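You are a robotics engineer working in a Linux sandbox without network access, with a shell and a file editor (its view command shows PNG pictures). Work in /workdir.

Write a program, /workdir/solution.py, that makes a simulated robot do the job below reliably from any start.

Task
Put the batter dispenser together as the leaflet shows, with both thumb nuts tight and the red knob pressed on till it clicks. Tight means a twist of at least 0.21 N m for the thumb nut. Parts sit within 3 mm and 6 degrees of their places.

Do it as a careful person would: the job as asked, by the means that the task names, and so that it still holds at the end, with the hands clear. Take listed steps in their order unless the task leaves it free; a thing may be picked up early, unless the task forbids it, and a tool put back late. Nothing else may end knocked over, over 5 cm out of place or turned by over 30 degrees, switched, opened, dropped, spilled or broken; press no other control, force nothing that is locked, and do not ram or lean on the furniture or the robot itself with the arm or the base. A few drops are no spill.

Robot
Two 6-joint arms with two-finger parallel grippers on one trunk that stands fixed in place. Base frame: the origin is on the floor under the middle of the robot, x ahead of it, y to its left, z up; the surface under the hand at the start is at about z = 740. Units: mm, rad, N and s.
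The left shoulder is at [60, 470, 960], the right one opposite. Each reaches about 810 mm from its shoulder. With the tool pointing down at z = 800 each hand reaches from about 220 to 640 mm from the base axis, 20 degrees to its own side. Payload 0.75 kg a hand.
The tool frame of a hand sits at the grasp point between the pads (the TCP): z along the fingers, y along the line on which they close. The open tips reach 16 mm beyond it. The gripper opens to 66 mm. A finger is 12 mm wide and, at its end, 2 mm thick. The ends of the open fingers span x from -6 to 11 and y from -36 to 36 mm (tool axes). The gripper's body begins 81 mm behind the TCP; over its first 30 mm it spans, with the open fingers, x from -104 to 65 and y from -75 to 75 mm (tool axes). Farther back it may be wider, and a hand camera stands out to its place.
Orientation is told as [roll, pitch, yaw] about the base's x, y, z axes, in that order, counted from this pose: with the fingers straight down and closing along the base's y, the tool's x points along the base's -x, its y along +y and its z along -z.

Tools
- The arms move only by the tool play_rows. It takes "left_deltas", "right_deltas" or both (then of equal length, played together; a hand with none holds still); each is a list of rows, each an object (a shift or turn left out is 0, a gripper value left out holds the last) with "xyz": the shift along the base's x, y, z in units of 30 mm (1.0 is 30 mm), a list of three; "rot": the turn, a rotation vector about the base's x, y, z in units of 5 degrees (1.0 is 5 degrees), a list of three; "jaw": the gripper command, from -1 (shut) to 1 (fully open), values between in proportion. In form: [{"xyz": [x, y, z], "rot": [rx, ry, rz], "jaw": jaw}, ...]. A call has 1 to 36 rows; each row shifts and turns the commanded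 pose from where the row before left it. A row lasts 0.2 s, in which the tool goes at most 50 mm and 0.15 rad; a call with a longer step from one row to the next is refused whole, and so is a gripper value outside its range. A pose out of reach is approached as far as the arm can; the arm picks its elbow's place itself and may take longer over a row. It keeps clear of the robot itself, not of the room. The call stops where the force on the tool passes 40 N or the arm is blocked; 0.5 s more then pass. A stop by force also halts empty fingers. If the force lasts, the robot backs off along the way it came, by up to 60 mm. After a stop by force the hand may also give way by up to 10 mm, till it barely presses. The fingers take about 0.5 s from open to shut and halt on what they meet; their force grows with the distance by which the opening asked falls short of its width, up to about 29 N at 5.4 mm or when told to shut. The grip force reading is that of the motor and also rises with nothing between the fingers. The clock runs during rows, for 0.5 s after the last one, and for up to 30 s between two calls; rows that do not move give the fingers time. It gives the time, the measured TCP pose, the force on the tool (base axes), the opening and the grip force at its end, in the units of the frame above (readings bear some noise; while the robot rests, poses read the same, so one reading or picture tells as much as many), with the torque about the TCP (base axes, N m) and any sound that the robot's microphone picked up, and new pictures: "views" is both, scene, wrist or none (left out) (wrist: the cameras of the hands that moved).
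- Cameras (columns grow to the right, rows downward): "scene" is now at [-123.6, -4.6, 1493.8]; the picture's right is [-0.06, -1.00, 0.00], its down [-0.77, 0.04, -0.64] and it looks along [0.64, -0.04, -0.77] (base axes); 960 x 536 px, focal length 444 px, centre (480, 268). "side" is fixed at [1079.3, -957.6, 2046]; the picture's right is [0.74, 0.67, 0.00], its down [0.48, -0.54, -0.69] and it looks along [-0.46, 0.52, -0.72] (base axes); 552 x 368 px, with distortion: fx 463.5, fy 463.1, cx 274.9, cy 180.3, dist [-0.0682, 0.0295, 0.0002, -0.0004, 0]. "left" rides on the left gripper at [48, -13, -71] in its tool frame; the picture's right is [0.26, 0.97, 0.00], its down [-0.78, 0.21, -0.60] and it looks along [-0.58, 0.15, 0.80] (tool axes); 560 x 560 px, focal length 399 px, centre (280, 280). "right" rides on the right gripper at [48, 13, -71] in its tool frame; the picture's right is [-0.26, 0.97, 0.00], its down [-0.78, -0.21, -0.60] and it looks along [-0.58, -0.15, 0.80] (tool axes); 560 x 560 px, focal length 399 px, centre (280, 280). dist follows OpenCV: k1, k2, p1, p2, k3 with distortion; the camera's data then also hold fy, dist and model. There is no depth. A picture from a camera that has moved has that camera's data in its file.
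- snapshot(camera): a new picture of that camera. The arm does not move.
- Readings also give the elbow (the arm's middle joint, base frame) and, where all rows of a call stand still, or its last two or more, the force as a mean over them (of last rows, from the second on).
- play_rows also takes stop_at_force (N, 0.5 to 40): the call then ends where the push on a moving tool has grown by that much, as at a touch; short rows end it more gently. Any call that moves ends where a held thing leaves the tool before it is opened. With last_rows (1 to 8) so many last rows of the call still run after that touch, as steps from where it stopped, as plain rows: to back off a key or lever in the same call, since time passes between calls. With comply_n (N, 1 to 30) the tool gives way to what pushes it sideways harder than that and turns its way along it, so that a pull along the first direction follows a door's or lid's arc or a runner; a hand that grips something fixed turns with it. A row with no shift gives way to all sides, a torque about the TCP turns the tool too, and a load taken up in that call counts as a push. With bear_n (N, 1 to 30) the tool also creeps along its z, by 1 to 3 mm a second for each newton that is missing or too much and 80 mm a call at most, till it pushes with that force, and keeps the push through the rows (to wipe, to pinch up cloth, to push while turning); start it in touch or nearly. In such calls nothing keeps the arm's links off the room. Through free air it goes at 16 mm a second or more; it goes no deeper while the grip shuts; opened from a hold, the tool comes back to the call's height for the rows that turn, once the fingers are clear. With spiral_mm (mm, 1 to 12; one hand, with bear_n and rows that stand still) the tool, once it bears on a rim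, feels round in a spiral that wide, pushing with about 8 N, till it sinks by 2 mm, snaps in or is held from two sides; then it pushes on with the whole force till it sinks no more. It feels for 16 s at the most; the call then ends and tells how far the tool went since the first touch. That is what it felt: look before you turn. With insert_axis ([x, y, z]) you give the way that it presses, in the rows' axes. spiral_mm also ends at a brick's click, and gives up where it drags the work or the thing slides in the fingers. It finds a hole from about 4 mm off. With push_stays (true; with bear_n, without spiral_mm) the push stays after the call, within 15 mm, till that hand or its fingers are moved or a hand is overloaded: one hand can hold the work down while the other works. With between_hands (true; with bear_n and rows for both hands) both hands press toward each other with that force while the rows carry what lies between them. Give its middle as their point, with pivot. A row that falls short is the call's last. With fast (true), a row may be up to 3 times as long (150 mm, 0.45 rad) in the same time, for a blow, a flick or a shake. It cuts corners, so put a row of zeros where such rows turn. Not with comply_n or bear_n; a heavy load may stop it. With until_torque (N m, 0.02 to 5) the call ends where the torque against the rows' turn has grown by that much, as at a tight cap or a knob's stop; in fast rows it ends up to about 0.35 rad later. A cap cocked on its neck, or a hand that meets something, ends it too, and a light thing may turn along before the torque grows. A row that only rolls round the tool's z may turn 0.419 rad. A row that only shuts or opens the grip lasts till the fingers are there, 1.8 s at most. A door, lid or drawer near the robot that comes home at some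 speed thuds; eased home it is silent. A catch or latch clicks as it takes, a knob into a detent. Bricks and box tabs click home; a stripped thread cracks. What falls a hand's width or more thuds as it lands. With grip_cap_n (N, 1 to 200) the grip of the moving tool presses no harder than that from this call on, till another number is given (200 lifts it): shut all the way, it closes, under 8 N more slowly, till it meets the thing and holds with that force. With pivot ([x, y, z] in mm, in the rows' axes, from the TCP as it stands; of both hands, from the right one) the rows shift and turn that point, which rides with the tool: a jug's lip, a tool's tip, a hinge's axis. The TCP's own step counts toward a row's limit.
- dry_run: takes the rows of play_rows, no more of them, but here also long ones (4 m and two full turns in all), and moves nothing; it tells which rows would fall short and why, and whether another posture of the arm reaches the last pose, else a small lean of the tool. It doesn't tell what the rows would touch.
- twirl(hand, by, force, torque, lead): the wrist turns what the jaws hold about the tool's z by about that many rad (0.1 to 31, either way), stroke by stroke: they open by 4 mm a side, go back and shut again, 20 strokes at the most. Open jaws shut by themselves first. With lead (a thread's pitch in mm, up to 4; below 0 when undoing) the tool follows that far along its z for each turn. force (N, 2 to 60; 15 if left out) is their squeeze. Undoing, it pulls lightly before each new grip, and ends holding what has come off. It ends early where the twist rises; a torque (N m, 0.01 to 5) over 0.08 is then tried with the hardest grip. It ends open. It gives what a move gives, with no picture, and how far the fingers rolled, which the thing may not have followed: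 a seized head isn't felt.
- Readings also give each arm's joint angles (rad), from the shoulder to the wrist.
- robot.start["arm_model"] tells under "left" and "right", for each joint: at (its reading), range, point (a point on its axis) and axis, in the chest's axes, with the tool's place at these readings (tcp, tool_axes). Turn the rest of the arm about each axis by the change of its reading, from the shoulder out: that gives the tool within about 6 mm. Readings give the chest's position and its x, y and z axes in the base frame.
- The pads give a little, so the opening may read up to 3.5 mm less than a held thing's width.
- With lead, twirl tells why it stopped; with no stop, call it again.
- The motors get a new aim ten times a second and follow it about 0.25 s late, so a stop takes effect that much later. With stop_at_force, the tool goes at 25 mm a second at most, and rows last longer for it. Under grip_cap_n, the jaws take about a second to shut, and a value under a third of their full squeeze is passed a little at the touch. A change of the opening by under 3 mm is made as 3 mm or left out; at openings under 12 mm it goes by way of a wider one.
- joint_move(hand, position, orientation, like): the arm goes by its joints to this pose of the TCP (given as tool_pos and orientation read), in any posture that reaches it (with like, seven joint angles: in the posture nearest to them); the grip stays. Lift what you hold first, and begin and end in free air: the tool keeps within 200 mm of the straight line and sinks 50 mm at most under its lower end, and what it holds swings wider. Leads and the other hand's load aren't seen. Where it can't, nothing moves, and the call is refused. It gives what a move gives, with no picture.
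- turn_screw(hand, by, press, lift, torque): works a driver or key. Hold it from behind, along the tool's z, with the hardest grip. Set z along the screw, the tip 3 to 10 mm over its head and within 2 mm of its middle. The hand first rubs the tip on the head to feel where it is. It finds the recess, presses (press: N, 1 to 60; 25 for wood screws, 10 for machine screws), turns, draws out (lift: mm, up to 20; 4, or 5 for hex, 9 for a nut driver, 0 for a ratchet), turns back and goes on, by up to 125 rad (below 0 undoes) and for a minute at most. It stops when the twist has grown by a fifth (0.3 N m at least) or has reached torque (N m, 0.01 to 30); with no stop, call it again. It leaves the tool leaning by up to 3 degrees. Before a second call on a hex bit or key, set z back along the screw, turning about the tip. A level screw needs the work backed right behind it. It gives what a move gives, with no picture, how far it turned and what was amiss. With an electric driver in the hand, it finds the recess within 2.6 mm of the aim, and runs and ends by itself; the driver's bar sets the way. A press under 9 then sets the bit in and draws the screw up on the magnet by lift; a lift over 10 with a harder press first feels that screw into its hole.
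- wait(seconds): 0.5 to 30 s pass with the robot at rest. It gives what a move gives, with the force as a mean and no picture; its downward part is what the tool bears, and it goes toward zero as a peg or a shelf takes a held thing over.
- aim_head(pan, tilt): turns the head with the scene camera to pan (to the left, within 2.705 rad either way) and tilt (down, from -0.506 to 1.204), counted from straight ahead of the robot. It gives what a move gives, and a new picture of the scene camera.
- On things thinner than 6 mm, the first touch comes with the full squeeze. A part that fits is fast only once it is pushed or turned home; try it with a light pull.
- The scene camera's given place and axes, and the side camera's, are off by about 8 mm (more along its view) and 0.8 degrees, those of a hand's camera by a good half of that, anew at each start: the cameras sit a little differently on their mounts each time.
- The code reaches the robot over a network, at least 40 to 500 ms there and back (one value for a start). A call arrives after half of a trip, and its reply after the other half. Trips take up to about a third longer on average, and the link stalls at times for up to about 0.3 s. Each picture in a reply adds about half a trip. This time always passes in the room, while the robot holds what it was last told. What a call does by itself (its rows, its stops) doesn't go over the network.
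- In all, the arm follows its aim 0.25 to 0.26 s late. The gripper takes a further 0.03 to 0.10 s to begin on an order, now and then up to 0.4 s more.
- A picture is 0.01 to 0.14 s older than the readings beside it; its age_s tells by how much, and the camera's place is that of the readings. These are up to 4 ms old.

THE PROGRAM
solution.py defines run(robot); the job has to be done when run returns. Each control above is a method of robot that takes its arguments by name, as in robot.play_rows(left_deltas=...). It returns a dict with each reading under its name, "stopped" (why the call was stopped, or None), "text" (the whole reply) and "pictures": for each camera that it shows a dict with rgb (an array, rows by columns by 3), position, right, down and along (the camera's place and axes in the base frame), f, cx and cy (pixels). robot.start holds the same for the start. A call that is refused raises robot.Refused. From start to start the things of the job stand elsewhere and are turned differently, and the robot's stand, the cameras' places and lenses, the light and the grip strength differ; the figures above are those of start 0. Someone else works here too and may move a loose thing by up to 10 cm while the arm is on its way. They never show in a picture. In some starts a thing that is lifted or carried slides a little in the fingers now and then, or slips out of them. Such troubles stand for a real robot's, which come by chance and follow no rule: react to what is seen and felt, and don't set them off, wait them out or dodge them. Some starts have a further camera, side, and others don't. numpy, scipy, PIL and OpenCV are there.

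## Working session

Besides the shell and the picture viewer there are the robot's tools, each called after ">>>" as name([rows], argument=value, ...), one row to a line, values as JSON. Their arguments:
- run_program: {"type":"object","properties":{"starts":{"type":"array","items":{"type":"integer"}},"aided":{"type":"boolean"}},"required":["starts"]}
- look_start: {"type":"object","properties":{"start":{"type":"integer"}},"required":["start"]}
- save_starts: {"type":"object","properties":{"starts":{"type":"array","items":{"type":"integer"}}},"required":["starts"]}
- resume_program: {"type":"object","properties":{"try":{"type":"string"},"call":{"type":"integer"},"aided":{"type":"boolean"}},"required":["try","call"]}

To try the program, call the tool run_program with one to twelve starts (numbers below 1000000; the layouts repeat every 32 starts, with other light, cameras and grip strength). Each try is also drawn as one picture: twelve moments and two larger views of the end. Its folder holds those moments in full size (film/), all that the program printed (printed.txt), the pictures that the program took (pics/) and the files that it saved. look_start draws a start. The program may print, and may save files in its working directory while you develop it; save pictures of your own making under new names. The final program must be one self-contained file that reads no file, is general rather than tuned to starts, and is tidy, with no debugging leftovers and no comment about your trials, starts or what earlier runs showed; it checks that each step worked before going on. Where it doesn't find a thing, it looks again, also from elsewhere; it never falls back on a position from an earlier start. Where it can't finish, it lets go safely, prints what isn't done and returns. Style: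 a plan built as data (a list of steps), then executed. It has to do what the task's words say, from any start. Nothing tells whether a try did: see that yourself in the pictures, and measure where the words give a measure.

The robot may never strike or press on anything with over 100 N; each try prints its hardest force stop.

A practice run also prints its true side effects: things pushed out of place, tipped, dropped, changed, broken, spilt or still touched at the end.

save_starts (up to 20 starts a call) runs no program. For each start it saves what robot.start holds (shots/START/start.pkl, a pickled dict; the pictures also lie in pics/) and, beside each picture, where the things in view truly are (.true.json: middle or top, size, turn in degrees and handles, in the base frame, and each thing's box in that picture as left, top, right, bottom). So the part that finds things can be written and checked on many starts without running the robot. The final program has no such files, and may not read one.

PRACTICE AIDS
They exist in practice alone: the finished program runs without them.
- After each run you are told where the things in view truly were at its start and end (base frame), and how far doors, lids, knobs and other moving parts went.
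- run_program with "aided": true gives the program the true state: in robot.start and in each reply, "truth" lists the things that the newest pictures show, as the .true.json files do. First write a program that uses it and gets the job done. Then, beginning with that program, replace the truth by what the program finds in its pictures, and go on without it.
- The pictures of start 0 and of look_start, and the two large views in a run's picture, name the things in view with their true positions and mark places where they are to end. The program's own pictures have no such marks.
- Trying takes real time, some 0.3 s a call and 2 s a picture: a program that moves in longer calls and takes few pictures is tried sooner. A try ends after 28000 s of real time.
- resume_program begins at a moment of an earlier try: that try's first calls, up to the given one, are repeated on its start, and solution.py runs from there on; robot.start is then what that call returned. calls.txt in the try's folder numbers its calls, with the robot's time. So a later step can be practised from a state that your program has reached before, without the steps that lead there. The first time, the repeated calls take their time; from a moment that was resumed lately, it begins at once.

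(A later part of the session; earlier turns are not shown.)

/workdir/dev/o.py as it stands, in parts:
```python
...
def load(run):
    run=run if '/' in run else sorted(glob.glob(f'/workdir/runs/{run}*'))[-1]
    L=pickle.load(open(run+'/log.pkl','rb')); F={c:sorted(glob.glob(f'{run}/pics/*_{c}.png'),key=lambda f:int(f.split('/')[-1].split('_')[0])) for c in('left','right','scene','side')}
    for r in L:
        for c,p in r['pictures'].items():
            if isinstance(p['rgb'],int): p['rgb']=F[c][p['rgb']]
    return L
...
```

```bash
cd /workdir; cat src/70_skills.py src/90_plan.py
```

```text
# ---------------------------------------------------------------- picking up and moving parts

class Hands(Eyes):
    """Gets a part into a hand, in a grip in which it can be put in its place."""

    def carry_costs(self, thing, arm, start, ends, rise, clutter):
        """The strain of taking the thing from `start` to each of the `ends` (rows) in each grip (columns)."""
        kind, costs = thing.kind, np.full((len(ends), len(thing.kind.grips)), np.inf)
        take = self.strain(arm, start @ kind.grips, kind.opening, clutter, 30) + kind.costs
        usable = np.isfinite(take)
        if usable.any():
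            put = self.strain(arm, ends[:, None] @ kind.grips[usable], kind.opening - 4, clutter, rise)
            costs[:, usable] = take[usable] + put
        return costs

    def best_carry(self, thing, start, end, rise, clutter):
        """The strain, arm and grip of the easiest direct carry."""
        choices = []
        for arm in self.arms:
            costs = self.carry_costs(thing, arm, start, end @ thing.kind.turns, rise, clutter).min(0)
            choices.append((costs.min(), arm, thing.kind.grips[costs.argmin()]))
        return min(choices, key=lambda choice: choice[0])

    def free_spots(self, thing, rest, clutter):
        """Poses in which the thing could be left in this way of resting, the handiest first."""
        spots = grid(np.arange(262, 570, 22), np.arange(-300, 260, 22))
        spots, points = np.c_[spots, ground(spots)], carry(rest, thing.shape.corners)
        foot = points[points[:, 2] < 10, None] + 7 * spin(ROUND[::3])[:, :, 0]
        level = np.ptp(ground(spots[:, None] + foot.reshape(-1, 3)), axis=1) == 0
        tall = cKDTree(clutter.tree.data[clutter.tree.data[:, 2] > TABLE + 8.5, :2])
        room = tall.query((spots[:, None] + points)[..., :2])[0].min(1)
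        far = sum(norm(spots - arm.root[:3, 3] - arm.links.shoulder, axis=1) ** 2 for arm in self.arms) ** 0.5
        chosen = [RACK] if thing.name == "bar" and abs(rest[1, 0]) > 0.99 else []
        for i in np.argsort(far - 4 * np.minimum(room, 40)):
            if level[i] and room[i] > 14 and all(norm(spots[i] - np.array(other)) > 50 for other in chosen):
                chosen.append(spots[i])
        return frame(np.reshape(chosen, (-1, 3))) @ rest

    def relay(self, thing, end, rise, later=(), limit=np.inf):
        """Moves the thing to where its carry to `end` strains less than `limit`; tells whether there is such a place.

        The shapes `later` are those that will be in the way by then.
        """
        now, then = self.clutter(without=[thing]), self.clutter(without=[thing], more=later)
        for rests in thing.kind.stable:
            best, spots = (np.inf,), zip_longest(*(self.free_spots(thing, rest, then) for rest in rests))
            for count, spot in enumerate(spot for row in spots for spot in row if spot is not None):
                if count >= 40 or count >= 5 and best[0] < 4 + count / 2:
                    break
                cost, arm, grip = self.best_carry(thing, thing.pose, spot, 30, now)
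                onward = self.best_carry(thing, spot, end, rise, then)[0] if cost < best[0] else np.inf
                if onward < limit and cost + onward < best[0]:
                    best = (cost + onward, arm, grip, spot)
            if best[0] < np.inf:
                note("relay", thing.name, best[0], best[1].name, show(best[3]), count)
                self.pick(thing, *best[1:3])
                self.leave(thing, best[3])
                return True
        return False

    def pick(self, thing, arm, grip):
        self.park(arm.other)
        self.travel(arm, thing.pose @ grip @ frame([0, 0, -45]), thing.kind.opening)
        self.confirm(thing, arm.look())
        T = thing.pose @ grip
        for back, within in [(20, 1.5), (0, 1.2)]:
            if not arm.slide(T @ frame([0, 0, -back]), 8):
                raise Trouble(f"the hand met something near the {thing.name}")
            arm.settle(T @ frame([0, 0, -back]), within, 2)
        before = arm.tool
        width = arm.grip(0, thing.kind.force)
        note("gripped", thing.name, width, gap(before, T))
        if abs(width - thing.kind.width + 0.5) > 3:
            arm.grip(thing.kind.opening)
            self.withdraw(arm)
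            thing.lose()
            raise Trouble(f"the fingers missed the {thing.name}")
        rises, others = np.arange(20, 130, 5), self.clutter(without=[thing]).tree
        free = others.query(carry(thing.pose, thing.shape.corners) + rises[:, None, None] * UP)[0].min(1) > 6
        lifted = thing.centre[2] + rises[free.argmax()] + 10
        thing.pose, thing.arm, thing.grip, thing.views = inverse(before) @ thing.pose, arm, grip, []
        thing.pose = thing.guess().first
        for _ in range(3):
            arm.slide(raised(arm.tool, lifted - thing.centre[2]), 6)
            self.feel(thing)
            self.refit(thing, [arm.look()], (1.7, 4, 10))
            if thing.centre[2] > lifted - 5:
                break

    def feel(self, thing):
        """Makes sure that the thing is still between the fingers."""
        if thing.arm.opening < max(thing.kind.width - 6, 1.5):
            thing.lose()
            raise Trouble(f"the {thing.name} slipped from the fingers")

    def best_end(self, thing, end, rise):
        """Of the poses that look like `end`, the one that the held thing is most easily brought to, if any."""
        ends, clutter = end @ thing.kind.turns, self.clutter()
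        costs = self.strain(thing.arm, ends @ inverse(thing.pose), thing.kind.opening - 4, clutter, rise, 25)
        return ends[costs.argmin()] if costs.min() < np.inf else None

    def leave(self, thing, spot):
        """Sets the held thing down on the table."""
        arm, end = thing.arm, self.best_end(thing, spot, 20)
        if end is None:
            raise Trouble(f"the {thing.name} cannot be set down")
        self.travel(arm, raised(end, 25) @ inverse(thing.pose))
        self.feel(thing)
        self.refit(thing, [arm.look()])
        T = end @ inverse(thing.pose)
        arm.slide(raised(T, 6), 8)
        arm.settle(raised(T, 6), 1, 2)
        arm.slide(raised(T, -2), 1.5, pressing=True)
        self.let_go(thing)
        self.inspect(thing)
        self.locate(thing)

    def let_go(self, thing):
        arm = thing.arm
        thing.pose, thing.arm = thing.world, None
        arm.grip(thing.kind.opening - 4)
        self.withdraw(arm)

    def fetch(self, thing, end, rise):
        """Gets the thing in hand, by way of the table where need be; gives the pose to bring it to."""
        for _ in range(4):
            if thing.arm is None:
                self.locate(thing)
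                cost, arm, grip = self.best_carry(thing, thing.pose, end, rise, self.clutter(without=[thing]))
                note("carry", thing.name, arm.name, cost, grip[:3, 3], np.degrees(np.arccos(-grip[2, 2])))
                if cost > 12 and self.relay(thing, end, rise, limit=cost / 2):
                    continue
                if cost == np.inf:
                    raise Trouble(f"the {thing.name} cannot be reached")
                self.pick(thing, arm, grip)
            chosen = self.best_end(thing, end, rise - 8)
            if chosen is not None:
                return chosen
            self.put_aside(thing)
        raise Trouble(f"no grip on the {thing.name} will do")

    def put_aside(self, thing):
        """Sets a held thing down on any free spot."""
        clutter = self.clutter()
        for rest in np.vstack(thing.kind.stable):
            for spot in self.free_spots(thing, rest, clutter)[:12]:
                if self.best_end(thing, spot, 20) is not None:
                    return self.leave(thing, spot)
        raise Trouble(f"there is no room to set the {thing.name} down")


# ---------------------------------------------------------------- the plan

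CUP_SEAT = Seat("cup", (0, 0, 14), [Gate("base", 4, [(0, 0, 18)])], within=1)
POST_SEATS = [Seat("post", (x, 0, 14), [Gate("base", 24, [(x, 0, 38)])]) for x in (SPAN, -SPAN)]
FUNNEL_SEAT = Seat("funnel", (0, 0, 54), [Gate("base", 26, STUDS)])
VALVE_SEAT = Seat("rod", ROD_SEAT, [Gate("base", 105, [(0, 0, 165)])], within=3)
SPRING_SEAT = Seat("spring", (0, 0, 128.3), [Gate("rod", 61.7, [ROD_TIP])], "rod", drop=6)
RING_SEAT = Seat("ring", (0, 0, 128.3), [Gate("rod", 61.7, [ROD_TIP]), Gate("spring", 29.5, [SPRING_TOP])], "rod", drop=6)
BAR_SEAT = Seat("bar", (0, 0, 159), [Gate("rod", 31, [ROD_TIP]), Gate("base", 18, STUDS)])
NUT_SEATS = [Seat("nut", (x, 0, 173), [Gate("base", 4, [(x, 0, 177)])], sinks=6) for x in (SPAN, -SPAN)]
KNOB_SEAT = Seat("knob", (0, 0, 186), [Gate("rod", 4, [ROD_TIP])], "rod", sinks=7)
SEATS = [CUP_SEAT, *POST_SEATS, FUNNEL_SEAT, VALVE_SEAT, SPRING_SEAT, RING_SEAT, BAR_SEAT, *NUT_SEATS, KNOB_SEAT]
TORQUE = 0.25

PLAN = [
    ("find the parts", Builder.take_stock),
    ("move the parts that would be shut in", Builder.make_room, SEATS),
    ("set the cup in the low ring", Builder.mount, CUP_SEAT),
    ("stand the first post in its socket", Builder.mount, POST_SEATS[0]),
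    ("stand the second post in its socket", Builder.mount, POST_SEATS[1]),
    ("hang the funnel on the studs", Builder.mount, FUNNEL_SEAT),
    ("stand the valve rod in the funnel", Builder.mount, VALVE_SEAT),
    ("put the spring on the rod", Builder.mount, SPRING_SEAT),
    ("put the red ring on the rod", Builder.mount, RING_SEAT),
    ("lay the bar over the rod and the studs", Builder.mount, BAR_SEAT),
    ("set the first thumb nut on", Builder.mount, NUT_SEATS[0]),
    ("tighten the first thumb nut", Builder.tighten, NUT_SEATS[0], TORQUE),
    ("set the second thumb nut on", Builder.mount, NUT_SEATS[1]),
    ("tighten the second thumb nut", Builder.tighten, NUT_SEATS[1], TORQUE),
    ("set the red knob on the rod", Builder.mount, KNOB_SEAT),
    ("press the knob till it clicks", Builder.press, KNOB_SEAT),
]


def attempt(builder, label, action, *arguments):
    """Tries a step of the plan until it works; tells whether it did."""
    for count in range(6):
        try:
            if count:
                builder.recover(afresh=count % 2 == 0)
            action(builder, *arguments)
            note("DONE", label)
            return True
        except Trouble as trouble:
            print(f"Trying to {label}: {trouble}.")
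            note("TROUBLE", trouble)
    return False


def run(robot):
    builder = Builder(robot)
    left = list(dropwhile(lambda step: attempt(builder, *step), PLAN))
    builder.stand_clear()
    print("Not done: " + "; ".join(step[0] for step in left) + "." if left else "The dispenser is put together.")
```

```bash
cd /workdir; cat src/80_build.py
```

```text
# ---------------------------------------------------------------- putting parts together

ROD_TIP, ROD_SEAT, SPRING_TOP = (0, 0, 134), (0, 0, 56), (0, 0, 29.5)
STUDS = [(SPAN, 0, 177), (-SPAN, 0, 177)]
NUT_TIGHT, KNOB_TOP = 166.8, (0, 0, 147)
SNUG = 0.14  # N m; a nut that runs freely takes less


class Gate(NamedTuple):
    """Where a part that is lowered onto its seat first meets its `host`: at the host's `marks`, `height` above the seat."""
    host: str
    height: float
    marks: list


class Seat(NamedTuple):
    """A part's place in the base's frame, the gates on its way down, and the `host` that then bears it.

    It is aimed to `within` mm, let go `drop` above its place, and may then sink by `sinks`.
    """
    part: str
    at: tuple
    gates: list
    host: str = "base"
    drop: float = 0.0
    within: float = 0.7
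    sinks: float = 0.0

    @property
    def home(self):
        return next(gate for gate in self.gates if gate.host == self.host)


class Builder(Hands):
    """Does the steps of the plan."""

    def named(self, name):
        return next(thing for thing in self.things if thing.name == name)

    def line_up(self, thing, arm, gate, scale=1.0):
        """Looks at a part and a gate with both hands and fits the two to each other; tells whether the part was seen."""
        host = self.named(gate.host)
        marks, views = carry(host.pose, gate.marks), [arm.look()]
        for mark in sorted(marks, key=lambda mark: norm(mark - arm.other.tool[:3, 3])):
            near = mark + 8 * unit(views[0].eye - mark)
            eyes = [views[0].eye] if views[0].sees(near[None], self.scenery(), 20)[0] else []
            for _ in range(2 - len(eyes) if len(marks) == 1 else 1):
                views += self.watch(arm.other, mark, eyes)
                eyes.append(views[-1].eye)
        if not self.refit(host, views, (1, 4, 11) if host.name == "base" else (1, 4), 0.42):
            self.doubted = True
            raise Trouble(f"the {host.name} is not where it was")
        if not self.refit(thing, views, (scale, 4, 10)):
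            return False
        guesses = [host.guess(), thing.guess()]
        polish(guesses, views, self.screens(thing, host), marks, reaches=(4, 3, 2, 2))
        self.put(host, guesses[0].pose)
        self.put(thing, guesses[1].pose)
        note("  lined", guesses[0].moved, guesses[1].moved, guesses[1].doubt)
        return True

    def find_base(self):
        """Finds the base anew if it has been missed."""
        base = self.named("base")
        if self.doubted and not self.refit(base, self.look_round(base.centre, 230), (2, 6, 14), 0.5):
            self.put(base, self.search_base(base))
        for rod in (thing for thing in self.things if self.doubted and thing.name == "rod" and thing.host):
            self.put(rod, base.pose @ frame(ROD_SEAT))
        self.doubted = False
        return base

    def search_base(self, base):
        """The pose of a base that has been moved, sought from above all that may stand on it."""
        things, fixtures, bare = self.things, self.fixtures, Thing("base")
        top = max(carry(thing.pose, thing.shape.skin)[:, 2].max() for thing in things if thing is base or thing.host)
        self.things = [thing for thing in things if thing is not base and not thing.host]
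        self.fixtures = np.vstack([fixtures, grid(*[np.arange(-180, 181, 15)] * 2, [0]) + [*base.centre[:2], top]])
        try:
            if not self.seek(bare, base.centre, 130, 300):
                raise Trouble("the base is nowhere to be seen")
        finally:
            self.things, self.fixtures = things, fixtures
        return max(bare.pose @ base.kind.turns, key=lambda pose: pose[:, 0] @ base.pose[:, 0])

    def target(self, seat, gate, turned):
        """Where the part is to end: on the base's seat, or wherever the loose thing that it goes over stands."""
        T = self.named("base").pose @ frame(seat.at) @ turned
        if gate.host != "base":
            T[:2, 3] = carry(self.named(gate.host).pose, gate.marks[0])[:2]
        return T

    def approach(self, seat):
        """The pose in which a part is let go, and how high above that it is brought in."""
        return self.named("base").pose @ frame(seat.at + seat.drop * UP), seat.gates[0].height + 16 - seat.drop

    def choose(self, seat, taken=()):
        """The loose part for a seat: of two like ones, that which lies farther along the base's x axis."""
        loose = [thing for thing in self.things if thing.name == seat.part and not thing.host and thing not in taken]
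        for thing in loose:
            self.locate(thing)
        return max(loose, key=lambda thing: (thing.arm is not None, thing.centre @ self.named("base").pose[:3, 0]))

    def make_room(self, seats):
        """Moves each part that could not be fetched once the assembly has grown."""
        base, built, taken = self.named("base"), [], []
        base.pose = max(base.pose @ base.kind.turns, key=lambda pose: pose[:2, 0] @ [0.6, 0.8])
        for seat in seats:
            thing, (end, rise) = self.choose(seat, taken), self.approach(seat)
            if thing.arm:
                self.put_aside(thing)
            now, then = (self.best_carry(thing, thing.pose, end, rise, self.clutter(without=taken + [thing], more=more))[0]
                         for more in ([], built))
            note("room", thing.name, now, then)
            if thing.shape.radius < 40 and then > max(now + 3, 7) or then > now + 20:
                self.relay(thing, end, rise, built, then)
            built.append((thing.shape, base.pose @ frame(seat.at)))
            taken.append(thing)

    def scrub(self, thing, pose):
        """Rubs the held part round in a small spiral, and to and fro, while pressing it toward `pose`."""
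        twist = min(3, 60 / norm(thing.shape.skin[:, :2], axis=1).max())
        path = [nudge(pose, np.r_[spin(angle) @ [min(0.5 + angle / 350, 2), 0, 0], 0, 0, twist * np.sin(angle / 25)])
                for angle in range(0, 900, 30)]
        thing.arm.play(thing.arm.joints(np.array(path + [pose]) @ inverse(thing.pose)), pressing=True)

    def pass_gate(self, thing, seat, gate, turned):
        """Aims the held part at a gate and lowers it through, trying again a little aside where it catches."""
        arm = thing.arm

        def entry(height):
            return frame(offset + (gate.height + height) * UP) @ self.target(seat, gate, turned)

        def sinks(depth, needed):
            arm.slide(entry(-depth) @ inverse(thing.pose), 1.5, pressing=True)
            note("peck", gap(thing.world, entry(0)), arm.reading("force"))
            if gap(entry(0), thing.world)[2] < needed:
                self.scrub(thing, entry(1 - depth))
                note("scrub", gap(thing.world, entry(0)), arm.reading("force"))
            return gap(entry(0), thing.world)[2] >= needed

        for attempt in range(8):
            offset = spin(137.5 * attempt) @ [0.65 * max(attempt - 1, 0) ** 0.5, 0, 0]
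            for _ in range(3):
                before = entry(0) @ inverse(thing.pose)
                self.feel(thing)
                if not self.line_up(thing, arm, gate):
                    raise Trouble(f"the {thing.name} is not to be seen in the hand")
                change = norm(gap(entry(0) @ inverse(thing.pose), before))
                if change > 15:
                    raise Trouble(f"the {thing.name} has shifted")
                self.make_way(arm, entry(-5) @ inverse(thing.pose))
                arm.slide(entry(7) @ inverse(thing.pose), 8)
                if change < 4:
                    break
            arm.slide(entry(3) @ inverse(thing.pose), 8)
            arm.settle(entry(3) @ inverse(thing.pose), seat.within, 3)
            note("hover", gap(thing.world, entry(0)))
            if sinks(5, 1.5) and (gate.height < 6 or sinks(9, 4.2)):
                return
            arm.slide(raised(arm.tool, 7), 4)
        raise Trouble(f"the {thing.name} does not go in")

    def sits(self, thing, arm, seat, turned, above, aside=4):
        """Looks whether a part is on its seat, or at most `above` over it and `aside` beside it."""
        seen = self.line_up(thing, arm, seat.home, 1.7)
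        off = gap(thing.world, self.target(seat, seat.home, turned))
        note("sits", thing.name, seen, off)
        return seen and norm(off[:2]) < aside and -seat.sinks - 4 < off[2] < above and tilt_of(turned @ inverse(thing.world)) < 14

    def lower(self, thing, seat, turned):
        """Takes the held part down through its gates; it is lifted out again if it does not get to its seat."""
        arm, first = thing.arm, seat.gates[0]
        try:
            for gate in seat.gates:
                self.pass_gate(thing, seat, gate, turned)
            for _ in range(2):
                end = raised(self.target(seat, seat.gates[-1], turned), seat.drop or -2)
                self.make_way(arm, end @ inverse(thing.pose))
                arm.slide(end @ inverse(thing.pose), 2.5, pressing=True)
                if gap(thing.world, end)[2] > 6:
                    self.scrub(thing, raised(end, gap(thing.world, end)[2] - 4))
                    continue
                self.feel(thing)
                if self.sits(thing, arm, seat, turned, 3 * seat.drop + 4, 6):
                    return
            raise Trouble(f"the {thing.name} did not reach its seat")
        except Trouble:
            if thing.arm:
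                height = gap(thing.world, self.target(seat, first, turned))[2]
                self.park(arm.other)
                arm.slide(raised(arm.tool, max(first.height + 14 - height, 5)), 5)
            raise

    def mount(self, seat):
        """Takes a loose part to its seat, and makes sure that it stays there."""
        base = self.find_base()
        thing, (end, rise), first = self.choose(seat), self.approach(seat), seat.gates[0]
        turned, arm = inverse(end) @ self.fetch(thing, end, rise), thing.arm
        self.travel(arm, raised(self.target(seat, first, turned), first.height + 12) @ inverse(thing.pose))
        self.lower(thing, seat, turned)
        self.let_go(thing)
        thing.pose = self.target(seat, seat.home, np.eye(4))
        if not any(self.sits(thing, arm, seat, np.eye(4), 3) for _ in range(2)):
            self.doubted = True
            raise Trouble(f"the {thing.name} did not stay in its seat")
        thing.host = self.named(seat.host)
        if thing.host is base and thing.name not in ("rod", "nut"):
            base.shape = base.shape.plus(thing.shape, seat.at)
            self.things.remove(thing)

    def mounted(self, seat):
        """The part on a seat, which is put there first if it is missing."""
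        place = carry(self.find_base().pose, seat.at)
        for thing in self.things:
            if thing.name == seat.part and thing.host and norm(thing.pose[:3, 3] - place) < 50:
                return thing
        self.mount(seat)
        return self.mounted(seat)

    def stroke(self, nut):
        """The arm and the row of tool poses, in the nut's frame, that give the nut the best turn."""
        clutter, best = self.clutter(without=[nut]), (-np.inf, None, None)
        leans, headings = np.arange(0, 51, 10), np.arange(360, -180, -15)
        grips = holds([12], headings, leans).reshape(len(headings), len(leans), 4, 4).swapaxes(0, 1)
        for arm in self.arms:
            for row, costs in zip(grips, self.strain(arm, nut.pose @ grips, 44, clutter, 10, 30)):
                for start, count in product(range(24), range(4, 12)):
                    merit = min(count, 9) / 2 - costs[start:start + count].max()
                    best = max(best, (merit, arm, row[start:start + count]), key=lambda choice: choice[0])
        if best[1] is None:
            raise Trouble("no hand can turn the nut")
        return best[1:]

    def nut_height(self, nut):
        """How far a nut still is from lying on the bar."""
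        return inverse(nut.host.pose)[2] @ nut.pose[:, 3] - NUT_TIGHT

    def twist(self, nut, arm, grips, torque, step):
        """Grips a nut, turns it along the grips and lets go; gives the turns made, and whether the torque ended them."""
        arm.slide(nut.pose @ grips[0], 8)
        arm.settle(nut.pose @ grips[0], 1.2, 2)
        width, start = arm.grip(0), arm.tool
        if abs(width - nut.kind.width) > 3.5:
            arm.grip(44)
            self.withdraw(arm)
            self.doubted = True
            if width < 10 and not self.refit(nut, self.look_round(nut.centre, 130), good=0.45):
                nut.lose()
            raise Trouble("the fingers missed the nut")
        lead = min((len(grips) - 1) / 24, self.nut_height(nut))
        arm.follow(arm.joints(raised(nut.pose, -lead) @ grips[1:]), step, pressing=True, until_torque=torque)
        turns, stopped = -gap(arm.tool, start)[5] / 360, self.bench.reply["stopped"] or ""
        note("turn", width, turns * 360, torque, arm.reading("wrist_torque"), stopped[:60])
        nut.pose = raised(nut.pose, -min(turns, self.nut_height(nut)))
        arm.grip(44)
        arm.follow(arm.joints(nut.pose @ grips[:max(1, int(24 * turns))][::-1]))
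        return turns, "torque" in stopped or "left the tool" in stopped

    def wind(self, nut, arm, grips, torque):
        """Runs a nut down for a few turns, and pulls it up whenever it resists; tells whether it is tight.

        It is tight once it withstands the torque twice, or once the fingers' hardest grip keeps slipping on it.
        """
        turned = stiff = withstood = 0
        while turned < 3.4 or stiff:
            turns, stopped = self.twist(nut, arm, grips, SNUG, 30)
            turned, stiff = turned + max(turns, 0.1), stiff + 1 if stopped else 0
            withstood = withstood + self.twist(nut, arm, grips[:3], torque, 8)[1] if stopped else 0
            if withstood == 2 or stiff == 4:
                return True
        return False

    def tighten(self, seat, torque):
        """Screws a nut down until it lies on the bar and withstands the torque."""
        nut, base = self.mounted(seat), self.named("base")
        for _ in range(4):
            nut.pose = base.pose @ frame([*seat.at[:2], np.clip(NUT_TIGHT + self.nut_height(nut), NUT_TIGHT, seat.at[2])])
            arm, grips = self.stroke(nut)
            note("stroke", arm.name, len(grips), np.degrees(np.arccos(-grips[0, 2, 2])))
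            self.park(arm.other)
            self.travel(arm, nut.pose @ grips[0] @ frame([0, 0, -30]), 44)
            tight = self.wind(nut, arm, grips, torque)
            self.withdraw(arm)
            if not self.sits(nut, arm, seat, np.eye(4), 3):
                self.doubted = True
                raise Trouble("the nut is not to be seen on its stud")
            if tight and self.nut_height(nut) < 1.6:
                return
        raise Trouble("the nut does not come tight")

    def press(self, seat):
        """Presses the knob with the shut fingertips, ever harder, until it clicks."""
        knob, rod = self.mounted(seat), self.named("rod")
        tips = np.array([frame(carry(rod.pose, KNOB_TOP), pointing(heading, lean)) @ frame([-4 - min(0.3 * lean, 3), 0, -16])
                         for heading in ROUND for lean in (0, 10, 20, 30, 40)])
        costs = np.array([self.strain(arm, tips, 0, self.clutter(without=[knob]), 15, 20) for arm in self.arms])
        if costs.min() == np.inf:
            raise Trouble("no hand can press the knob")
        arm, T = self.arms[costs.min(1).argmin()], tips[costs.min(0).argmin()]
        note("press", arm.name, costs.min(), np.degrees(np.arccos(-T[2, 2])))
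        self.park(arm.other)
        self.travel(arm, raised(T, 18), 0)
        arm.slide(raised(T, 5), 5)
        arm.settle(raised(T, 5), 1)
        aim, unloaded = T, arm.reading("force")[2]
        while not self.clicked() and arm.reading("force")[2] - unloaded < 36 and gap(T, arm.tool)[2] < 12 and gap(T, aim)[2] < 90:
            drift = gap(T, arm.tool) * [1, 1, 0, 1, 1, 1]
            aim = raised(nudge(aim, 0.8 * drift), -4)
            note("pressing", gap(arm.tool, T), gap(aim, T), arm.reading("force"))
            if not arm.play(arm.line(nudge(aim, np.r_[0, 0, 2, 0, 0, 0]), aim), pressing=True):
                break
        arm.play(arm.line(arm.place(arm.aim), raised(T, 18)), pressing=True)
        if not self.clicked():
            arm.grip(66)
            if not self.sits(knob, arm, seat, np.eye(4), 3):
                knob.lose()
            raise Trouble("the knob did not click")

    def clicked(self):
        return any(word in sound for sound in self.bench.sounds for word in ("snap", "click"))

    def recover(self, afresh):
        """Gets the hands clear after trouble; to start `afresh`, what they hold is set down."""
        for arm in self.arms:
            if not self.held(arm) and norm(gap(arm.tool, arm.rest)[:3]) > 30:
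                self.withdraw(arm)
                self.park(arm)
        for thing in [thing for thing in self.things if thing.arm]:
            self.feel(thing)
            if afresh:
                self.put_aside(thing)

    def stand_clear(self):
        """Sets down what the hands hold, and parks them."""
        for arm in 2 * self.arms:
            with suppress(Trouble):
                if self.held(arm):
                    self.put_aside(self.held(arm))
            self.park(arm)
```

```bash
cd /workdir; cat dev/tail.py; cat tmp/see.py; grep -n "TROUBLE\|DONE\|STOPPED" runs/033_start35/notes.txt | tail -30; tail -50 runs/033_start35/notes.txt | cut -c1-220
```

```text
import os, pickle, time, traceback, resource
np.set_printoptions(suppress=True,precision=2,linewidth=200)
START=int(os.getcwd().split('start')[-1].split('_')[0])
class Logged:
    def __init__(s,robot):
        s.robot=robot; s.Refused=robot.Refused; s.start=dict(robot.start); s.log=[]; s.count={}; s.keep(s.start,'start',{})
    def keep(s,r,name,kw):
        d={k:v for k,v in {**(s.log[-1] if name=='snapshot' else {}),**r}.items() if k!='pictures'}; d['control']=name; d['kw']=kw
        for c in r.get('pictures') or {}: s.count[c]=s.count.get(c,-1)+1
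        d['pictures']={c:{k:(s.count[c] if k=='rgb' else v) for k,v in p.items()} for c,p in (r.get('pictures') or {}).items()}
        s.log.append(d)
    def __getattr__(s,name):
        def call(**kw):
            r=getattr(s.robot,name)(**kw); s.keep(r,name,kw); return r
        return call
def show(T): return np.r_[T[:3,3],yaw_of(T),tilt_of(T)]
_run=run
def run(robot):
    global LOG,NOTES
    LOG=Logged(robot); NOTES=open('notes.txt','w',buffering=1)
    try: globals().get('experiment',_run)(LOG)
    except Exception: print(traceback.format_exc()[-1200:])
    finally:
        pickle.dump(LOG.log,open('log.pkl','wb')); pickle.dump((STATES,{k:vars(s) for k,s in SHAPES.items()}),open('states.pkl','wb'))
        print('calls',len(LOG.log)-1,'cpu',round(time.process_time()),'MB',resource.getrusage(0).ru_maxrss//1024,'heard',CELLS[-1].bench.sounds)
STATES=[]; SHAPES={}; CELLS=[]
_init=Cell.__init__
def _hook(s,robot): _init(s,robot); CELLS.append(s)
Cell.__init__=_hook
def note(*w):
    print(f'[{len(LOG.log)-1}]',*[np.round(x,2) if isinstance(x,(float,np.floating)) else x for x in w],file=NOTES)
    c=CELLS[-1]
    for t in c.things: SHAPES.setdefault(id(t.shape),t.shape)
    STATES.append((len(LOG.log)-1,[(a.error.copy(),a.stand.copy()) for a in c.arms],[(t.name,id(t.shape),t.pose.copy(),t.arm and t.arm.name) for t in c.things if t.pose is not None]))
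def tell(*names,cam='scene'):
    for t in LOG.snapshot(camera=cam).get('truth',[]):
        if any(n in t['name'] for n in names): note('   TRUE',t['name'],t['centre'],t['yaw'],t['tilt'],t['foot_top_z'])
"""python3 tmp/see.py RUN call[:thing[:radius]] ... : pictures with the believed state drawn in"""
exec(open('/workdir/dev/o.py').read())
run=sorted(glob.glob(f'/workdir/runs/{sys.argv[1]}*'))[-1]; L=load(run); S,SH=pickle.load(open(run+'/states.pkl','rb'))
b=Bench(Dummy(dec(L[0]))) if 'left' in L[0]['pictures'] else None
if b is None:
    r=dec(L[0]); r['pictures']={**dec(L[1])['pictures'],**dec(L[2])['pictures']}; b=Bench(Dummy(r))
A={a.name:a for a in b.arms}; ims=[]
def shape(k): s=Shape(); vars(s).update(SH[k]); return s
for arg in sys.argv[2:]:
    w=arg.split(':'); lo,_,hi=w[0].partition('-')
    for i in range(int(lo),int(hi or lo)+1):
      for h in A:
        if h not in L[i]['pictures']: continue
        later=[s for s in S if s[0]>=i] or S[-1:]; st=[s for s in later if s[0]==later[0][0]][-1]
        for a,(e,s) in zip(b.arms,st[1]): a.error,a.stand=e,s
        v=View(dec(L[i]),A[h]); v.n=i
        T=[(n,shape(k),p,A.get(a)) for n,k,p,a in st[2]]; W=[(s,v.anchor(a)@p) for n,s,p,a in T]
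        at=r=None
        if len(w)>1:
            c=[carry(P,s.middle if len(w)<4 else [0,0,float(w[3])]) for (n,*_),(s,P) in zip(T,W) if n==w[1]]
            c.sort(key=lambda p:norm(v.project(p)-[280,170])); at=c[0] if c else None; r=float(w[2]) if len(w)>2 else 50
        n=400; im=draw(v,[],at=at,r=r,n=n)
        if at is None: M=np.array([[-560/n,0,559.5],[0,-560/n,559.5]])
        else:
            u=v.project(at); s=r*v.f/norm(v.eye-at); up=v.project(at+[0,0,5])-u; a=np.arctan2(up[0],-up[1]); co,sn=np.cos(a),np.sin(a); k=2*s/n
            M=np.array([[co*k,-sn*k,0],[sn*k,co*k,0]]); M[:,2]=u-M[:,:2]@[n/2,n/2]
        Mi=cv2.invertAffineTransform(M)
        for j,(nm,s,p,a) in enumerate(T):
            for u in Sight(v,Guess(s,p,[1]*6,arm=a),s.length/3.5,W[:j]+W[j+1:]).pixels(p)[0]: cv2.circle(im,tuple(np.round((Mi@[*u,1])*16).clip(-1e6,1e6).astype(int)),9,(0,255,0) if a else (255,0,255),-1,cv2.LINE_AA,4)
        ims.append(im)
sheet(ims,4 if len(ims)>6 or len(ims)==4 else 3 if len(ims)>2 else 2)
49:[68] DONE find the parts
61:[68] DONE move the parts that would be shut in
79:[97] DONE set the cup in the low ring
112:[172] DONE stand the first post in its socket
132:[207] DONE stand the second post in its socket
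158:[258] DONE hang the funnel on the studs
177:[292] DONE stand the valve rod in the funnel
199:[321] DONE put the spring on the rod
224:[360] DONE put the red ring on the rod
249:[412] DONE lay the bar over the rod and the studs
268:[451] DONE set the first thumb nut on
303:[602] DONE tighten the first thumb nut
321:[637] DONE set the second thumb nut on
360:[817] DONE tighten the second thumb nut
375:[845] TROUBLE the rod is not where it was
391:[888] TROUBLE the rod is not where it was
407:[929] TROUBLE the rod is not where it was
419:[962] TROUBLE the rod is not where it was
443:[1018] TROUBLE the rod is not where it was
458:[1060] TROUBLE the rod is not where it was
[958] peck [-0.3   0.6  -4.65  0.14 -0.1  -0.14] [ 1.9 -1.6  0.4]
[960] refit rod 1 [-0.05 -0.02  0.    0.04 -0.08 -0.  ] [0.96 0.91 0.8  0.67 0.88 0.1 ] 0.14 4
[962] TROUBLE the rod is not where it was
[965] refit knob 1 [ 0.34 -1.01  0.19  0.12  0.51  0.02] [0.21 0.22 0.57 0.93 1.73 0.98] 0.63 71
[978]    maybe knob 0.57 0.73 465 [ 261.76 -126.03  747.04   -0.02  177.92]
[978]    maybe knob 0.59 0.34 411 [ 259.96 -127.08  754.42  170.59  137.3 ]
[978]    maybe knob 0.6 0.31 349 [ 259.78 -127.24  754.89  115.24   92.11]
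[978]    maybe knob 0.6 0.89 307 [ 261.91 -125.99  752.58  -44.9     0.69]
[978]    maybe knob 0.7 0.89 307 [ 261.92 -125.97  752.56    0.      0.33]
[978] found knob 0.89 [ 261.92 -125.97  752.56    0.      0.33]
[978] sought knob [ 261.91 -125.63  752.47] 3 True
[987] refit base 2 [ 0.22 -0.19  0.11 -0.    0.    0.01] [0.24 0.22 0.17 0.1  0.09 0.15] 0.77 507
[987] carry knob left 2.77 [ 0.    0.54 20.93] 30.0
[989] refit knob 1 [-0.33  1.84  0.84 -0.03 -0.35 -0.  ] [0.14 0.42 0.46 2.28 1.29 3.18] 0.88 104
[993] gripped knob 28.2 [-0.25  0.22 -0.77  0.01  0.06  0.23]
[995] refit knob 1.7 [ 0.58 -1.26  0.17  0.23  0.36 -0.12] [0.17 0.19 0.48 1.17 1.92 1.26] 0.65 68
[1002] refit rod 1 [-0.13 -0.05 -0.51  0.01 -0.13 -0.  ] [0.64 0.76 0.29 0.4  0.36 0.1 ] 0.68 156
[1002] refit knob 1.0 [ 0.13 -0.83  1.3   0.05 -1.08 -0.05] [0.17 0.19 0.22 0.87 1.4  0.96] 0.68 238
[1002]   lined [-0.03  0.03 -0.3   0.02  0.08  0.  ] [ 0.16 -0.93  0.15 -0.   -0.18  0.01] [0.14 0.19 0.41 0.82 1.01 0.95]
[1007] hover [ 1.03  0.55  2.82  0.07 -0.09 -0.02]
[1008] peck [ 0.83  0.08 -1.8  -0.11 -0.07 -0.01] [-6.4  6.  -1.7]
[1015] refit rod 1 [ 0.14 -0.04 -0.03  0.25  0.3   0.  ] [0.87 0.76 0.72 0.47 0.49 0.1 ] 0.63 49
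[1015] refit knob 1.7 [-0.28 -1.58  0.34 -0.12  1.13  0.08] [0.14 0.24 0.28 1.06 1.38 1.22] 0.65 220
[1015]   lined [ 0.19 -0.01 -0.04  0.13  0.41  0.  ] [-0.05 -1.52  0.06  0.01  0.21  0.03] [0.15 0.21 0.46 0.8  0.94 0.94]
[1015] sits knob True [-0.3   0.09  0.42  0.62  0.66  0.02]
[1018] refit rod 1 [0. 0. 0. 0. 0. 0.] [1.  1.  0.8 1.  1.  0.1] 0.0 0
[1018] TROUBLE the rod is not where it was
[1030] refit base 2 [-0.16  0.19 -0.01  0.01  0.03 -0.02] [0.24 0.21 0.18 0.09 0.09 0.15] 0.77 504
[1030] carry knob left 1.61 [ 0.38  0.38 20.93] 30.0
[1032] refit knob 1 [-3.35  2.27 -4.06  0.44  0.84 -0.  ] [0.38 0.26 0.53 1.71 2.17 3.18] 0.84 103
[1035] gripped knob 28.1 [-0.47  0.36 -1.32  0.17  0.08 -0.18]
[1037] refit knob 1.7 [ 0.07 -2.09  0.48  0.33 -1.83 -0.13] [0.23 0.27 0.53 1.24 2.06 1.29] 0.6 64
[1043] refit rod 1 [-0.34  0.1  -0.24 -0.26 -0.59  0.  ] [0.72 0.79 0.3  0.42 0.38 0.1 ] 0.66 136
[1043] refit knob 1.0 [-1.44 -0.68  1.98 -0.36  0.31  0.13] [0.14 0.19 0.21 0.87 1.33 0.97] 0.72 232
[1043]   lined [-0.05 -0.04  0.01 -0.07 -0.06 -0.  ] [ 0.07 -0.91 -0.   -0.48  0.83  0.38] [0.14 0.18 0.41 0.83 1.01 0.95]
[1050] refit rod 1 [ 0.02 -0.08  0.12  0.1   0.03  0.  ] [0.87 0.87 0.29 0.47 0.46 0.1 ] 0.63 90
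[1050] refit knob 1.0 [-0.21 -0.76  1.1  -0.41 -0.24  0.31] [0.15 0.24 0.24 0.84 0.99 0.96] 0.64 213
[1050]   lined [ 0.21 -0.03  0.07 -0.05  0.33  0.  ] [-0.03 -1.04 -0.12 -0.02  0.98  0.16] [0.14 0.17 0.45 0.76 0.79 0.93]
[1054] hover [ 0.42  0.32  3.51  0.09 -0.19  0.01]
[1055] peck [-1.01  0.58 -7.72  0.22  0.26 -0.05] [ 1.9 -1.   0.1]
[1057] refit rod 1 [-0.1  -0.06  0.01  0.1  -0.14  0.  ] [0.94 0.73 0.79 0.68 0.84 0.1 ] 0.13 10
[1060] TROUBLE the rod is not where it was
[1063] refit knob 1 [-0.18 -1.04  0.09  0.22  0.29  0.02] [0.24 0.22 0.72 0.94 1.82 0.98] 0.63 67
[1076]    maybe knob 0.57 0.73 464 [ 262.95 -127.29  746.93   -0.02  177.78]
[1076]    maybe knob 0.59 0.31 378 [ 261.79 -128.41  754.62  137.83  138.82]
[1076]    maybe knob 0.58 0.3 344 [ 260.44 -128.21  754.66  107.84   89.8 ]
[1076]    maybe knob 0.59 0.9 308 [ 263.11 -127.23  752.48  -44.94    0.3 ]
[1076]    maybe knob 0.76 0.9 307 [ 263.12 -127.22  752.46   -0.      0.38]
[1076] found knob 0.9 [ 263.11 -127.23  752.48  -44.94    0.3 ]
[1076] sought knob [ 262.5  -126.24  753.06] 3 True
```

```bash
cd /workdir; for s in 32 34 35 36 39 43 46 51 57 61; do echo "== $s"; grep "TROUBLE\|STOPPED\|HEARD" runs/033_start$s/notes.txt | cut -c1-200; done
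```

```text
== 32
[812] TROUBLE the knob is no longer where it was
[852] TROUBLE the rod is not where it was
[890] TROUBLE the rod is not where it was
[943] HEARD snap
== 34
[638] TROUBLE the fingers missed the nut
[809] TROUBLE the fingers missed the nut
[978] HEARD snap
== 35
[845] TROUBLE the rod is not where it was
[888] TROUBLE the rod is not where it was
[929] TROUBLE the rod is not where it was
[962] TROUBLE the rod is not where it was
[1018] TROUBLE the rod is not where it was
[1060] TROUBLE the rod is not where it was
== 36
[140] TROUBLE the base is not where it was
[150] STOPPED left None
[150] TROUBLE the left arm was stopped on its way
[280] TROUBLE the post did not reach its seat
[920] TROUBLE the fingers missed the nut
[1060] TROUBLE the rod is not where it was
[1107] HEARD snap
== 39
[216] TROUBLE the funnel did not reach its seat
[332] TROUBLE the spring did not reach its seat
[358] TROUBLE the spring did not reach its seat
[393] TROUBLE the spring has shifted
[691] TROUBLE the nut is no longer where it was
[918] TROUBLE the rod is not where it was
[946] TROUBLE the rod is not where it was
[1001] HEARD snap
== 43
[326] TROUBLE the bar is no longer where it was
[783] TROUBLE the rod is not where it was
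[821] TROUBLE the rod is not where it was
[870] HEARD snap
== 46
[159] TROUBLE the post cannot be set down
[251] TROUBLE the base is not where it was
[252] STOPPED left None
[252] TROUBLE the left arm was stopped on its way
[261] STOPPED left None
[261] TROUBLE the left arm was stopped on its way
[319] TROUBLE the post did not reach its seat
[339] TROUBLE the base is not where it was
== 51
[138] STOPPED right None
[138] TROUBLE the right arm was stopped on its way
[208] STOPPED right None
[784] HEARD snap
== 57
[84] TROUBLE the fingers missed the spring
[110] TROUBLE the fingers missed the spring
[716] TROUBLE the nut is no longer where it was
[939] TROUBLE the rod is not where it was
[975] TROUBLE the rod is not where it was
[1012] TROUBLE the rod is not where it was
[1052] TROUBLE the rod is not where it was
[1093] TROUBLE the rod is not where it was
[1136] TROUBLE the rod is not where it was
== 61
[70] TROUBLE the knob is no longer where it was
[180] STOPPED left None
[184] STOPPED right None
[184] TROUBLE the right arm was stopped on its way
[391] TROUBLE the bar cannot be set down
[830] TROUBLE the fingers missed the nut
[907] TROUBLE the rod is not where it was
[959] HEARD snap
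```

```bash
cd /workdir; cat dev/o.py | head -60; python3 - <<'E'
import pickle,numpy as np
np.set_printoptions(suppress=True,precision=2,linewidth=200)
for s,cs in [(36,[150]),(46,[252,261]),(51,[138,208]),(61,[180,184])]:
    L=pickle.load(open(f'runs/033_start{s}/log.pkl','rb'))
    for c in cs:
        r=L[c]; print(s,c,r['control'],{k:len(v) if isinstance(v,list) else v for k,v in r['kw'].items()}); print(r['text'][:600].replace('\n',' | ')); 
        for h in ('left','right'): print(h,np.array(L[c-1][h+'_joint angles']),np.array(r[h+'_joint angles']))
E
```

```text
import os; os.environ['OMP_NUM_THREADS']='1'; os.environ['OPENBLAS_NUM_THREADS']='1'
import glob,pickle,time,sys
for f in sorted(glob.glob('/workdir/src/*.py')): exec(compile(open(f).read(),f,'exec'))
np.set_printoptions(suppress=True,precision=2,linewidth=200)
AM=pickle.load(open('/workdir/tmp/arm_model.pkl','rb'))
def load(run):
    run=run if '/' in run else sorted(glob.glob(f'/workdir/runs/{run}*'))[-1]
    L=pickle.load(open(run+'/log.pkl','rb')); F={c:sorted(glob.glob(f'{run}/pics/*_{c}.png'),key=lambda f:int(f.split('/')[-1].split('_')[0])) for c in('left','right','scene','side')}
    for r in L:
        for c,p in r['pictures'].items():
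            if isinstance(p['rgb'],int): p['rgb']=F[c][p['rgb']]
    return L
def dec(r):
    r=dict(r); r['pictures']={c:{**p,'rgb':(cv2.imread(p['rgb']) if isinstance(p['rgb'],str) else cv2.imdecode(p['rgb'],1))[:,:,::-1].copy()} for c,p in r['pictures'].items()}; return r
class Dummy:
    def __init__(s,r): s.start={'arm_model':AM,**r}
ERR={1:[[-0.25,-0.25,-0.22,-1.41,-3.58,2.99,-2.85,-1.36,2.45,0.02,0.31,0.08],[-0.41,-0.34,0.22,-0.98,-0.75,1.71,-3.5,0.86,-0.87,0.33,0.41,0.01]],
22:[[0.01,0.14,0.52,0.58,0.23,0.33,-2.53,2.28,2.49,-0.25,0.16,-0.01],[0.65,0.17,0.35,-0.91,-0.72,-1.2,-1.38,-2.24,-0.13,0.35,-0.09,-0.01]]}
def views_of(L,arms,pick=lambda i,r:i>0):
    out=[]
    for i,r in enumerate(L):
        for a in arms:
            if a.name in r.get('pictures',{}) and pick(i,r):
                v=View(dec(r),a); v.n=i; out.append(v)
    return out
def draw(v,items,held=(),at=None,r=None,n=400,count=200,gamma=.75,edges=False,holder=None,others=()):
    im=(255*(v.rgb[:,:,::-1]/255.)**gamma).astype(np.uint8)
    if edges:
        v.edge_distance(np.zeros((1,2)),np.ones((1,2))); im[v.distances.min(0)==0]=(0,255,0)
    if at is None: M=np.array([[-560/n,0,559.5],[0,-560/n,559.5]])
    else:
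        at=np.array(at,float); u=v.project(at); s=r*v.f/norm(v.eye-at); up=v.project(at+[0,0,5])-u; a=np.arctan2(up[0],-up[1]); c,sn=np.cos(a),np.sin(a); k=2*s/n
        M=np.array([[c*k,-sn*k,0],[sn*k,c*k,0]]); M[:,2]=u-M[:,:2]@[n/2,n/2]
    im=cv2.warpAffine(im,M,(n,n),flags=cv2.INTER_CUBIC|cv2.WARP_INVERSE_MAP); Mi=cv2.invertAffineTransform(M)
    for its,h,col in((items,False,(255,0,255)),(held,True,(0,255,0))):
        for sh,T in its:
            for u in Sight(v,Guess(sh,T,[1]*6,arm=(holder or v.arm) if h else None),count,others).pixels(T)[0]: cv2.circle(im,tuple(np.round((Mi@[*u,1])*16).astype(int)),9,col,-1,cv2.LINE_AA,4)
    cv2.putText(im,f"{getattr(v,'n','')}{v.arm.name[0]}",(3,14),0,.5,(0,255,0),1)
    return im
def sheet(ims,cols=4,out='/workdir/tmp/m.png'):
    ims=list(ims); H=max(i.shape[0] for i in ims); W=max(i.shape[1] for i in ims)
    ims=[cv2.copyMakeBorder(i,0,H-i.shape[0],0,W-i.shape[1],0) for i in ims]
    while len(ims)%cols: ims.append(np.zeros_like(ims[0]))
    cv2.imwrite(out,np.vstack([np.hstack(ims[i:i+cols]) for i in range(0,len(ims),cols)]))
def near(views,p,n,m=20): p=np.array(p,float); return sorted([v for v in views if v.shows(v.project(p[None]),m)[0]],key=lambda v:norm(v.eye-p))[:n]
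def show(T): return np.r_[T[:3,3],yaw_of(T),tilt_of(T)]
36 150 play_rows {'left_deltas': 12}
time: 463.0 | left_tool_pos: [600.3, 161.6, 912.7] | left_orientation: [-0.047, -0.911, 0.414] | left_force: [-10.7, 10.0, 1.4] | left_wrist_torque: [0.04, 0.17, 0.21] | left_gripper_width: 11.0 | left_finger_force: 31.1 | left_joint angles: [0.747, 0.768, 0.0, 1.14, -0.993, 0.998, 1.606] | left_elbow: [244.1, 298.8, 1134.1] | left hand out of reach, approached as far as the arm can: row 3 (row 3: the arm would meet the other arm; short by 18.0 mm and 0.035 rad) | right_tool_pos: [459.8, 5.0, 884.8] | right_orientation: [-0.023, -0.246, 0.763] | right_force: [2.7, 2.5, -0.3] | right_wrist_torque: [0.21, 0.08, -0.04] | ri
left [ 0.68  0.7   0.    1.21 -0.94  1.03  1.55] [ 0.75  0.77  0.    1.14 -0.99  1.    1.61]
right [ 0.89  0.91  0.    0.72 -0.06  1.27  0.13] [ 0.89  0.91  0.    0.72 -0.06  1.27  0.14]
46 252 play_rows {'left_deltas': 31}
time: 739.5 | left_tool_pos: [256.4, 458.2, 1366.8] | left_orientation: [-0.035, -1.298, -0.026] | left_force: [0.7, 0.2, 6.3] | left_wrist_torque: [0.06, 0.27, 0.06] | left_gripper_width: 10.8 | left_finger_force: 31.2 | left_joint angles: [-0.002, -0.885, 0.0, 1.609, 0.068, 1.121, -0.038] | left_elbow: [-134.0, 470.1, 1196.0] | left hand out of reach, approached as far as the arm can: row 25 (row 25: the arm can't take that pose from this posture; short by 6.0 mm and 0.035 rad) | right_tool_pos: [297.7, -407.6, 1033.9] | right_orientation: [-0.011, -0.222, 0.246] | right_force: [0.4, 0.8, 1.3] | right_wrist_torque: [
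left [ 0.91  1.1   0.    0.62 -1.1   1.52  1.85] [-0.   -0.89  0.    1.61  0.07  1.12 -0.04]
right [ 0.27 -0.52  0.    2.16 -0.02  1.28  0.03] [ 0.27 -0.52  0.    2.16 -0.02  1.28  0.03]
46 261 play_rows {'left_deltas': 9}
time: 772.6 | left_tool_pos: [566.1, 158.5, 909.0] | left_orientation: [0.016, -1.028, 0.747] | left_force: [-12.3, 12.4, 1.0] | left_wrist_torque: [-0.07, 0.13, 0.15] | left_gripper_width: 10.8 | left_finger_force: 31.2 | left_joint angles: [0.843, 0.983, 0.0, 0.806, -1.031, 1.491, 1.766] | left_elbow: [247.8, 259.1, 1077.1] | left hand out of reach, approached as far as the arm can: row 3 (row 3: the arm would meet the other arm; short by 12.0 mm and 0.035 rad) | right_tool_pos: [465.5, -8.4, 951.2] | right_orientation: [-0.014, -0.296, 1.279] | right_force: [-3.3, -4.2, -0.4] | right_wrist_torque: [0.02, -0.09, 0.02
left [ 0.79  0.95  0.    0.89 -1.02  1.48  1.74] [ 0.84  0.98  0.    0.81 -1.03  1.49  1.77]
right [ 0.81  0.83  0.    0.66  0.12  1.38 -0.47] [ 0.81  0.83  0.    0.66  0.12  1.38 -0.47]
51 138 play_rows {'right_deltas': 28}
time: 426.5 | left_tool_pos: [293.5, 416.3, 1027.2] | left_orientation: [0.072, -0.187, -0.328] | left_force: [2.9, -1.5, 3.1] | left_wrist_torque: [0.06, 0.18, 0.01] | left_gripper_width: 66.1 | left_finger_force: 0.0 | left_joint angles: [0.278, -0.518, 0.0, 2.18, -0.065, 1.292, -0.031] | left_elbow: [-33.0, 497.0, 1250.1] | right_tool_pos: [143.0, -377.9, 901.5] | right_orientation: [-0.252, 0.567, -0.255] | right_force: [4.3, 3.2, -0.9] | right_wrist_torque: [-0.09, 0.15, 0.02] | right_gripper_width: 25.8 | right_finger_force: 0.2 | right_joint angles: [0.525, -0.182, 0.0, 2.487, 0.194, 1.428, 0.621] | right_elbow: [64.0
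left [ 0.28 -0.52  0.    2.18 -0.07  1.29 -0.03] [ 0.28 -0.52  0.    2.18 -0.07  1.29 -0.03]
right [ 0.84  0.83  0.    0.57  0.17  1.6  -0.74] [ 0.53 -0.18  0.    2.49  0.19  1.43  0.62]
51 208 play_rows {'right_deltas': 25}
time: 639.0 | left_tool_pos: [381.7, -109.4, 936.1] | left_orientation: [0.08, -0.471, -1.218] | left_force: [-1.8, 2.4, -1.6] | left_wrist_torque: [-0.08, 0.13, -0.01] | left_gripper_width: 3.4 | left_finger_force: 33.1 | left_joint angles: [1.066, 0.894, 0.0, 0.637, -0.012, 1.133, -0.129] | left_elbow: [191.0, 233.0, 1102.1] | right_tool_pos: [226.3, -385.5, 1347.2] | right_orientation: [-0.232, -1.195, 0.719] | right_force: [-2.9, -1.1, -6.9] | right_wrist_torque: [-0.06, 0.28, 0.11] | right_gripper_width: 65.7 | right_finger_force: 0.0 | right_joint angles: [0.126, -0.901, 0.0, 1.621, 0.339, 1.253, -0.328] | right_elbow:
left [ 1.07  0.89  0.    0.64 -0.01  1.13 -0.13] [ 1.07  0.89  0.    0.64 -0.01  1.13 -0.13]
right [ 0.21 -0.94  0.    1.62  0.24  1.24 -0.24] [ 0.13 -0.9   0.    1.62  0.34  1.25 -0.33]
61 180 play_rows {'left_deltas': 31}
time: 525.4 | left_tool_pos: [254.1, 437.9, 1353.7] | left_orientation: [-0.138, -1.209, -0.023] | left_force: [1.9, -0.9, -1.9] | left_wrist_torque: [0.05, -0.03, 0.08] | left_gripper_width: 65.9 | left_finger_force: 0.0 | left_joint angles: [0.035, -0.866, 0.0, 1.593, 0.136, 1.208, -0.045] | left_elbow: [-129.8, 476.9, 1199.9] | left hand out of reach, approached as far as the arm can: row 24 (row 24: the arm can't take that pose from this posture; short by 4.0 mm and 0.017 rad) | right_tool_pos: [441.6, -26.1, 942.2] | right_orientation: [0.028, -0.335, 1.565] | right_force: [0.3, -0.2, -0.8] | right_wrist_torque: [
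left [ 1.25  0.47  0.    1.73 -1.09  0.75  1.78] [ 0.04 -0.87  0.    1.59  0.14  1.21 -0.04]
right [ 0.78  0.72  0.    0.91  0.27  1.31 -0.84] [ 0.78  0.72  0.    0.91  0.27  1.31 -0.84]
61 184 play_rows {'right_deltas': 28}
time: 545.1 | left_tool_pos: [290.3, 415.1, 1032.1] | left_orientation: [0.054, -0.171, -0.222] | left_force: [-0.2, 0.1, 0.9] | left_wrist_torque: [-0.04, 0.14, -0.02] | left_gripper_width: 65.9 | left_finger_force: 0.0 | left_joint angles: [0.29, -0.515, 0.0, 2.159, -0.068, 1.333, 0.084] | left_elbow: [-32.2, 496.9, 1250.0] | right_tool_pos: [146.6, -378.6, 901.1] | right_orientation: [-0.242, 0.593, -0.182] | right_force: [5.7, 3.5, -1.9] | right_wrist_torque: [0.13, -0.12, -0.05] | right_gripper_width: 25.8 | right_finger_force: 0.0 | right_joint angles: [0.532, -0.15, 0.0, 2.466, 0.176, 1.442, 0.559] | right_elbow: [72.
left [ 0.29 -0.52  0.    2.16 -0.07  1.33  0.08] [ 0.29 -0.52  0.    2.16 -0.07  1.33  0.08]
right [ 0.78  0.71  0.    0.91  0.27  1.31 -0.84] [ 0.53 -0.15  0.    2.47  0.18  1.44  0.56]
```

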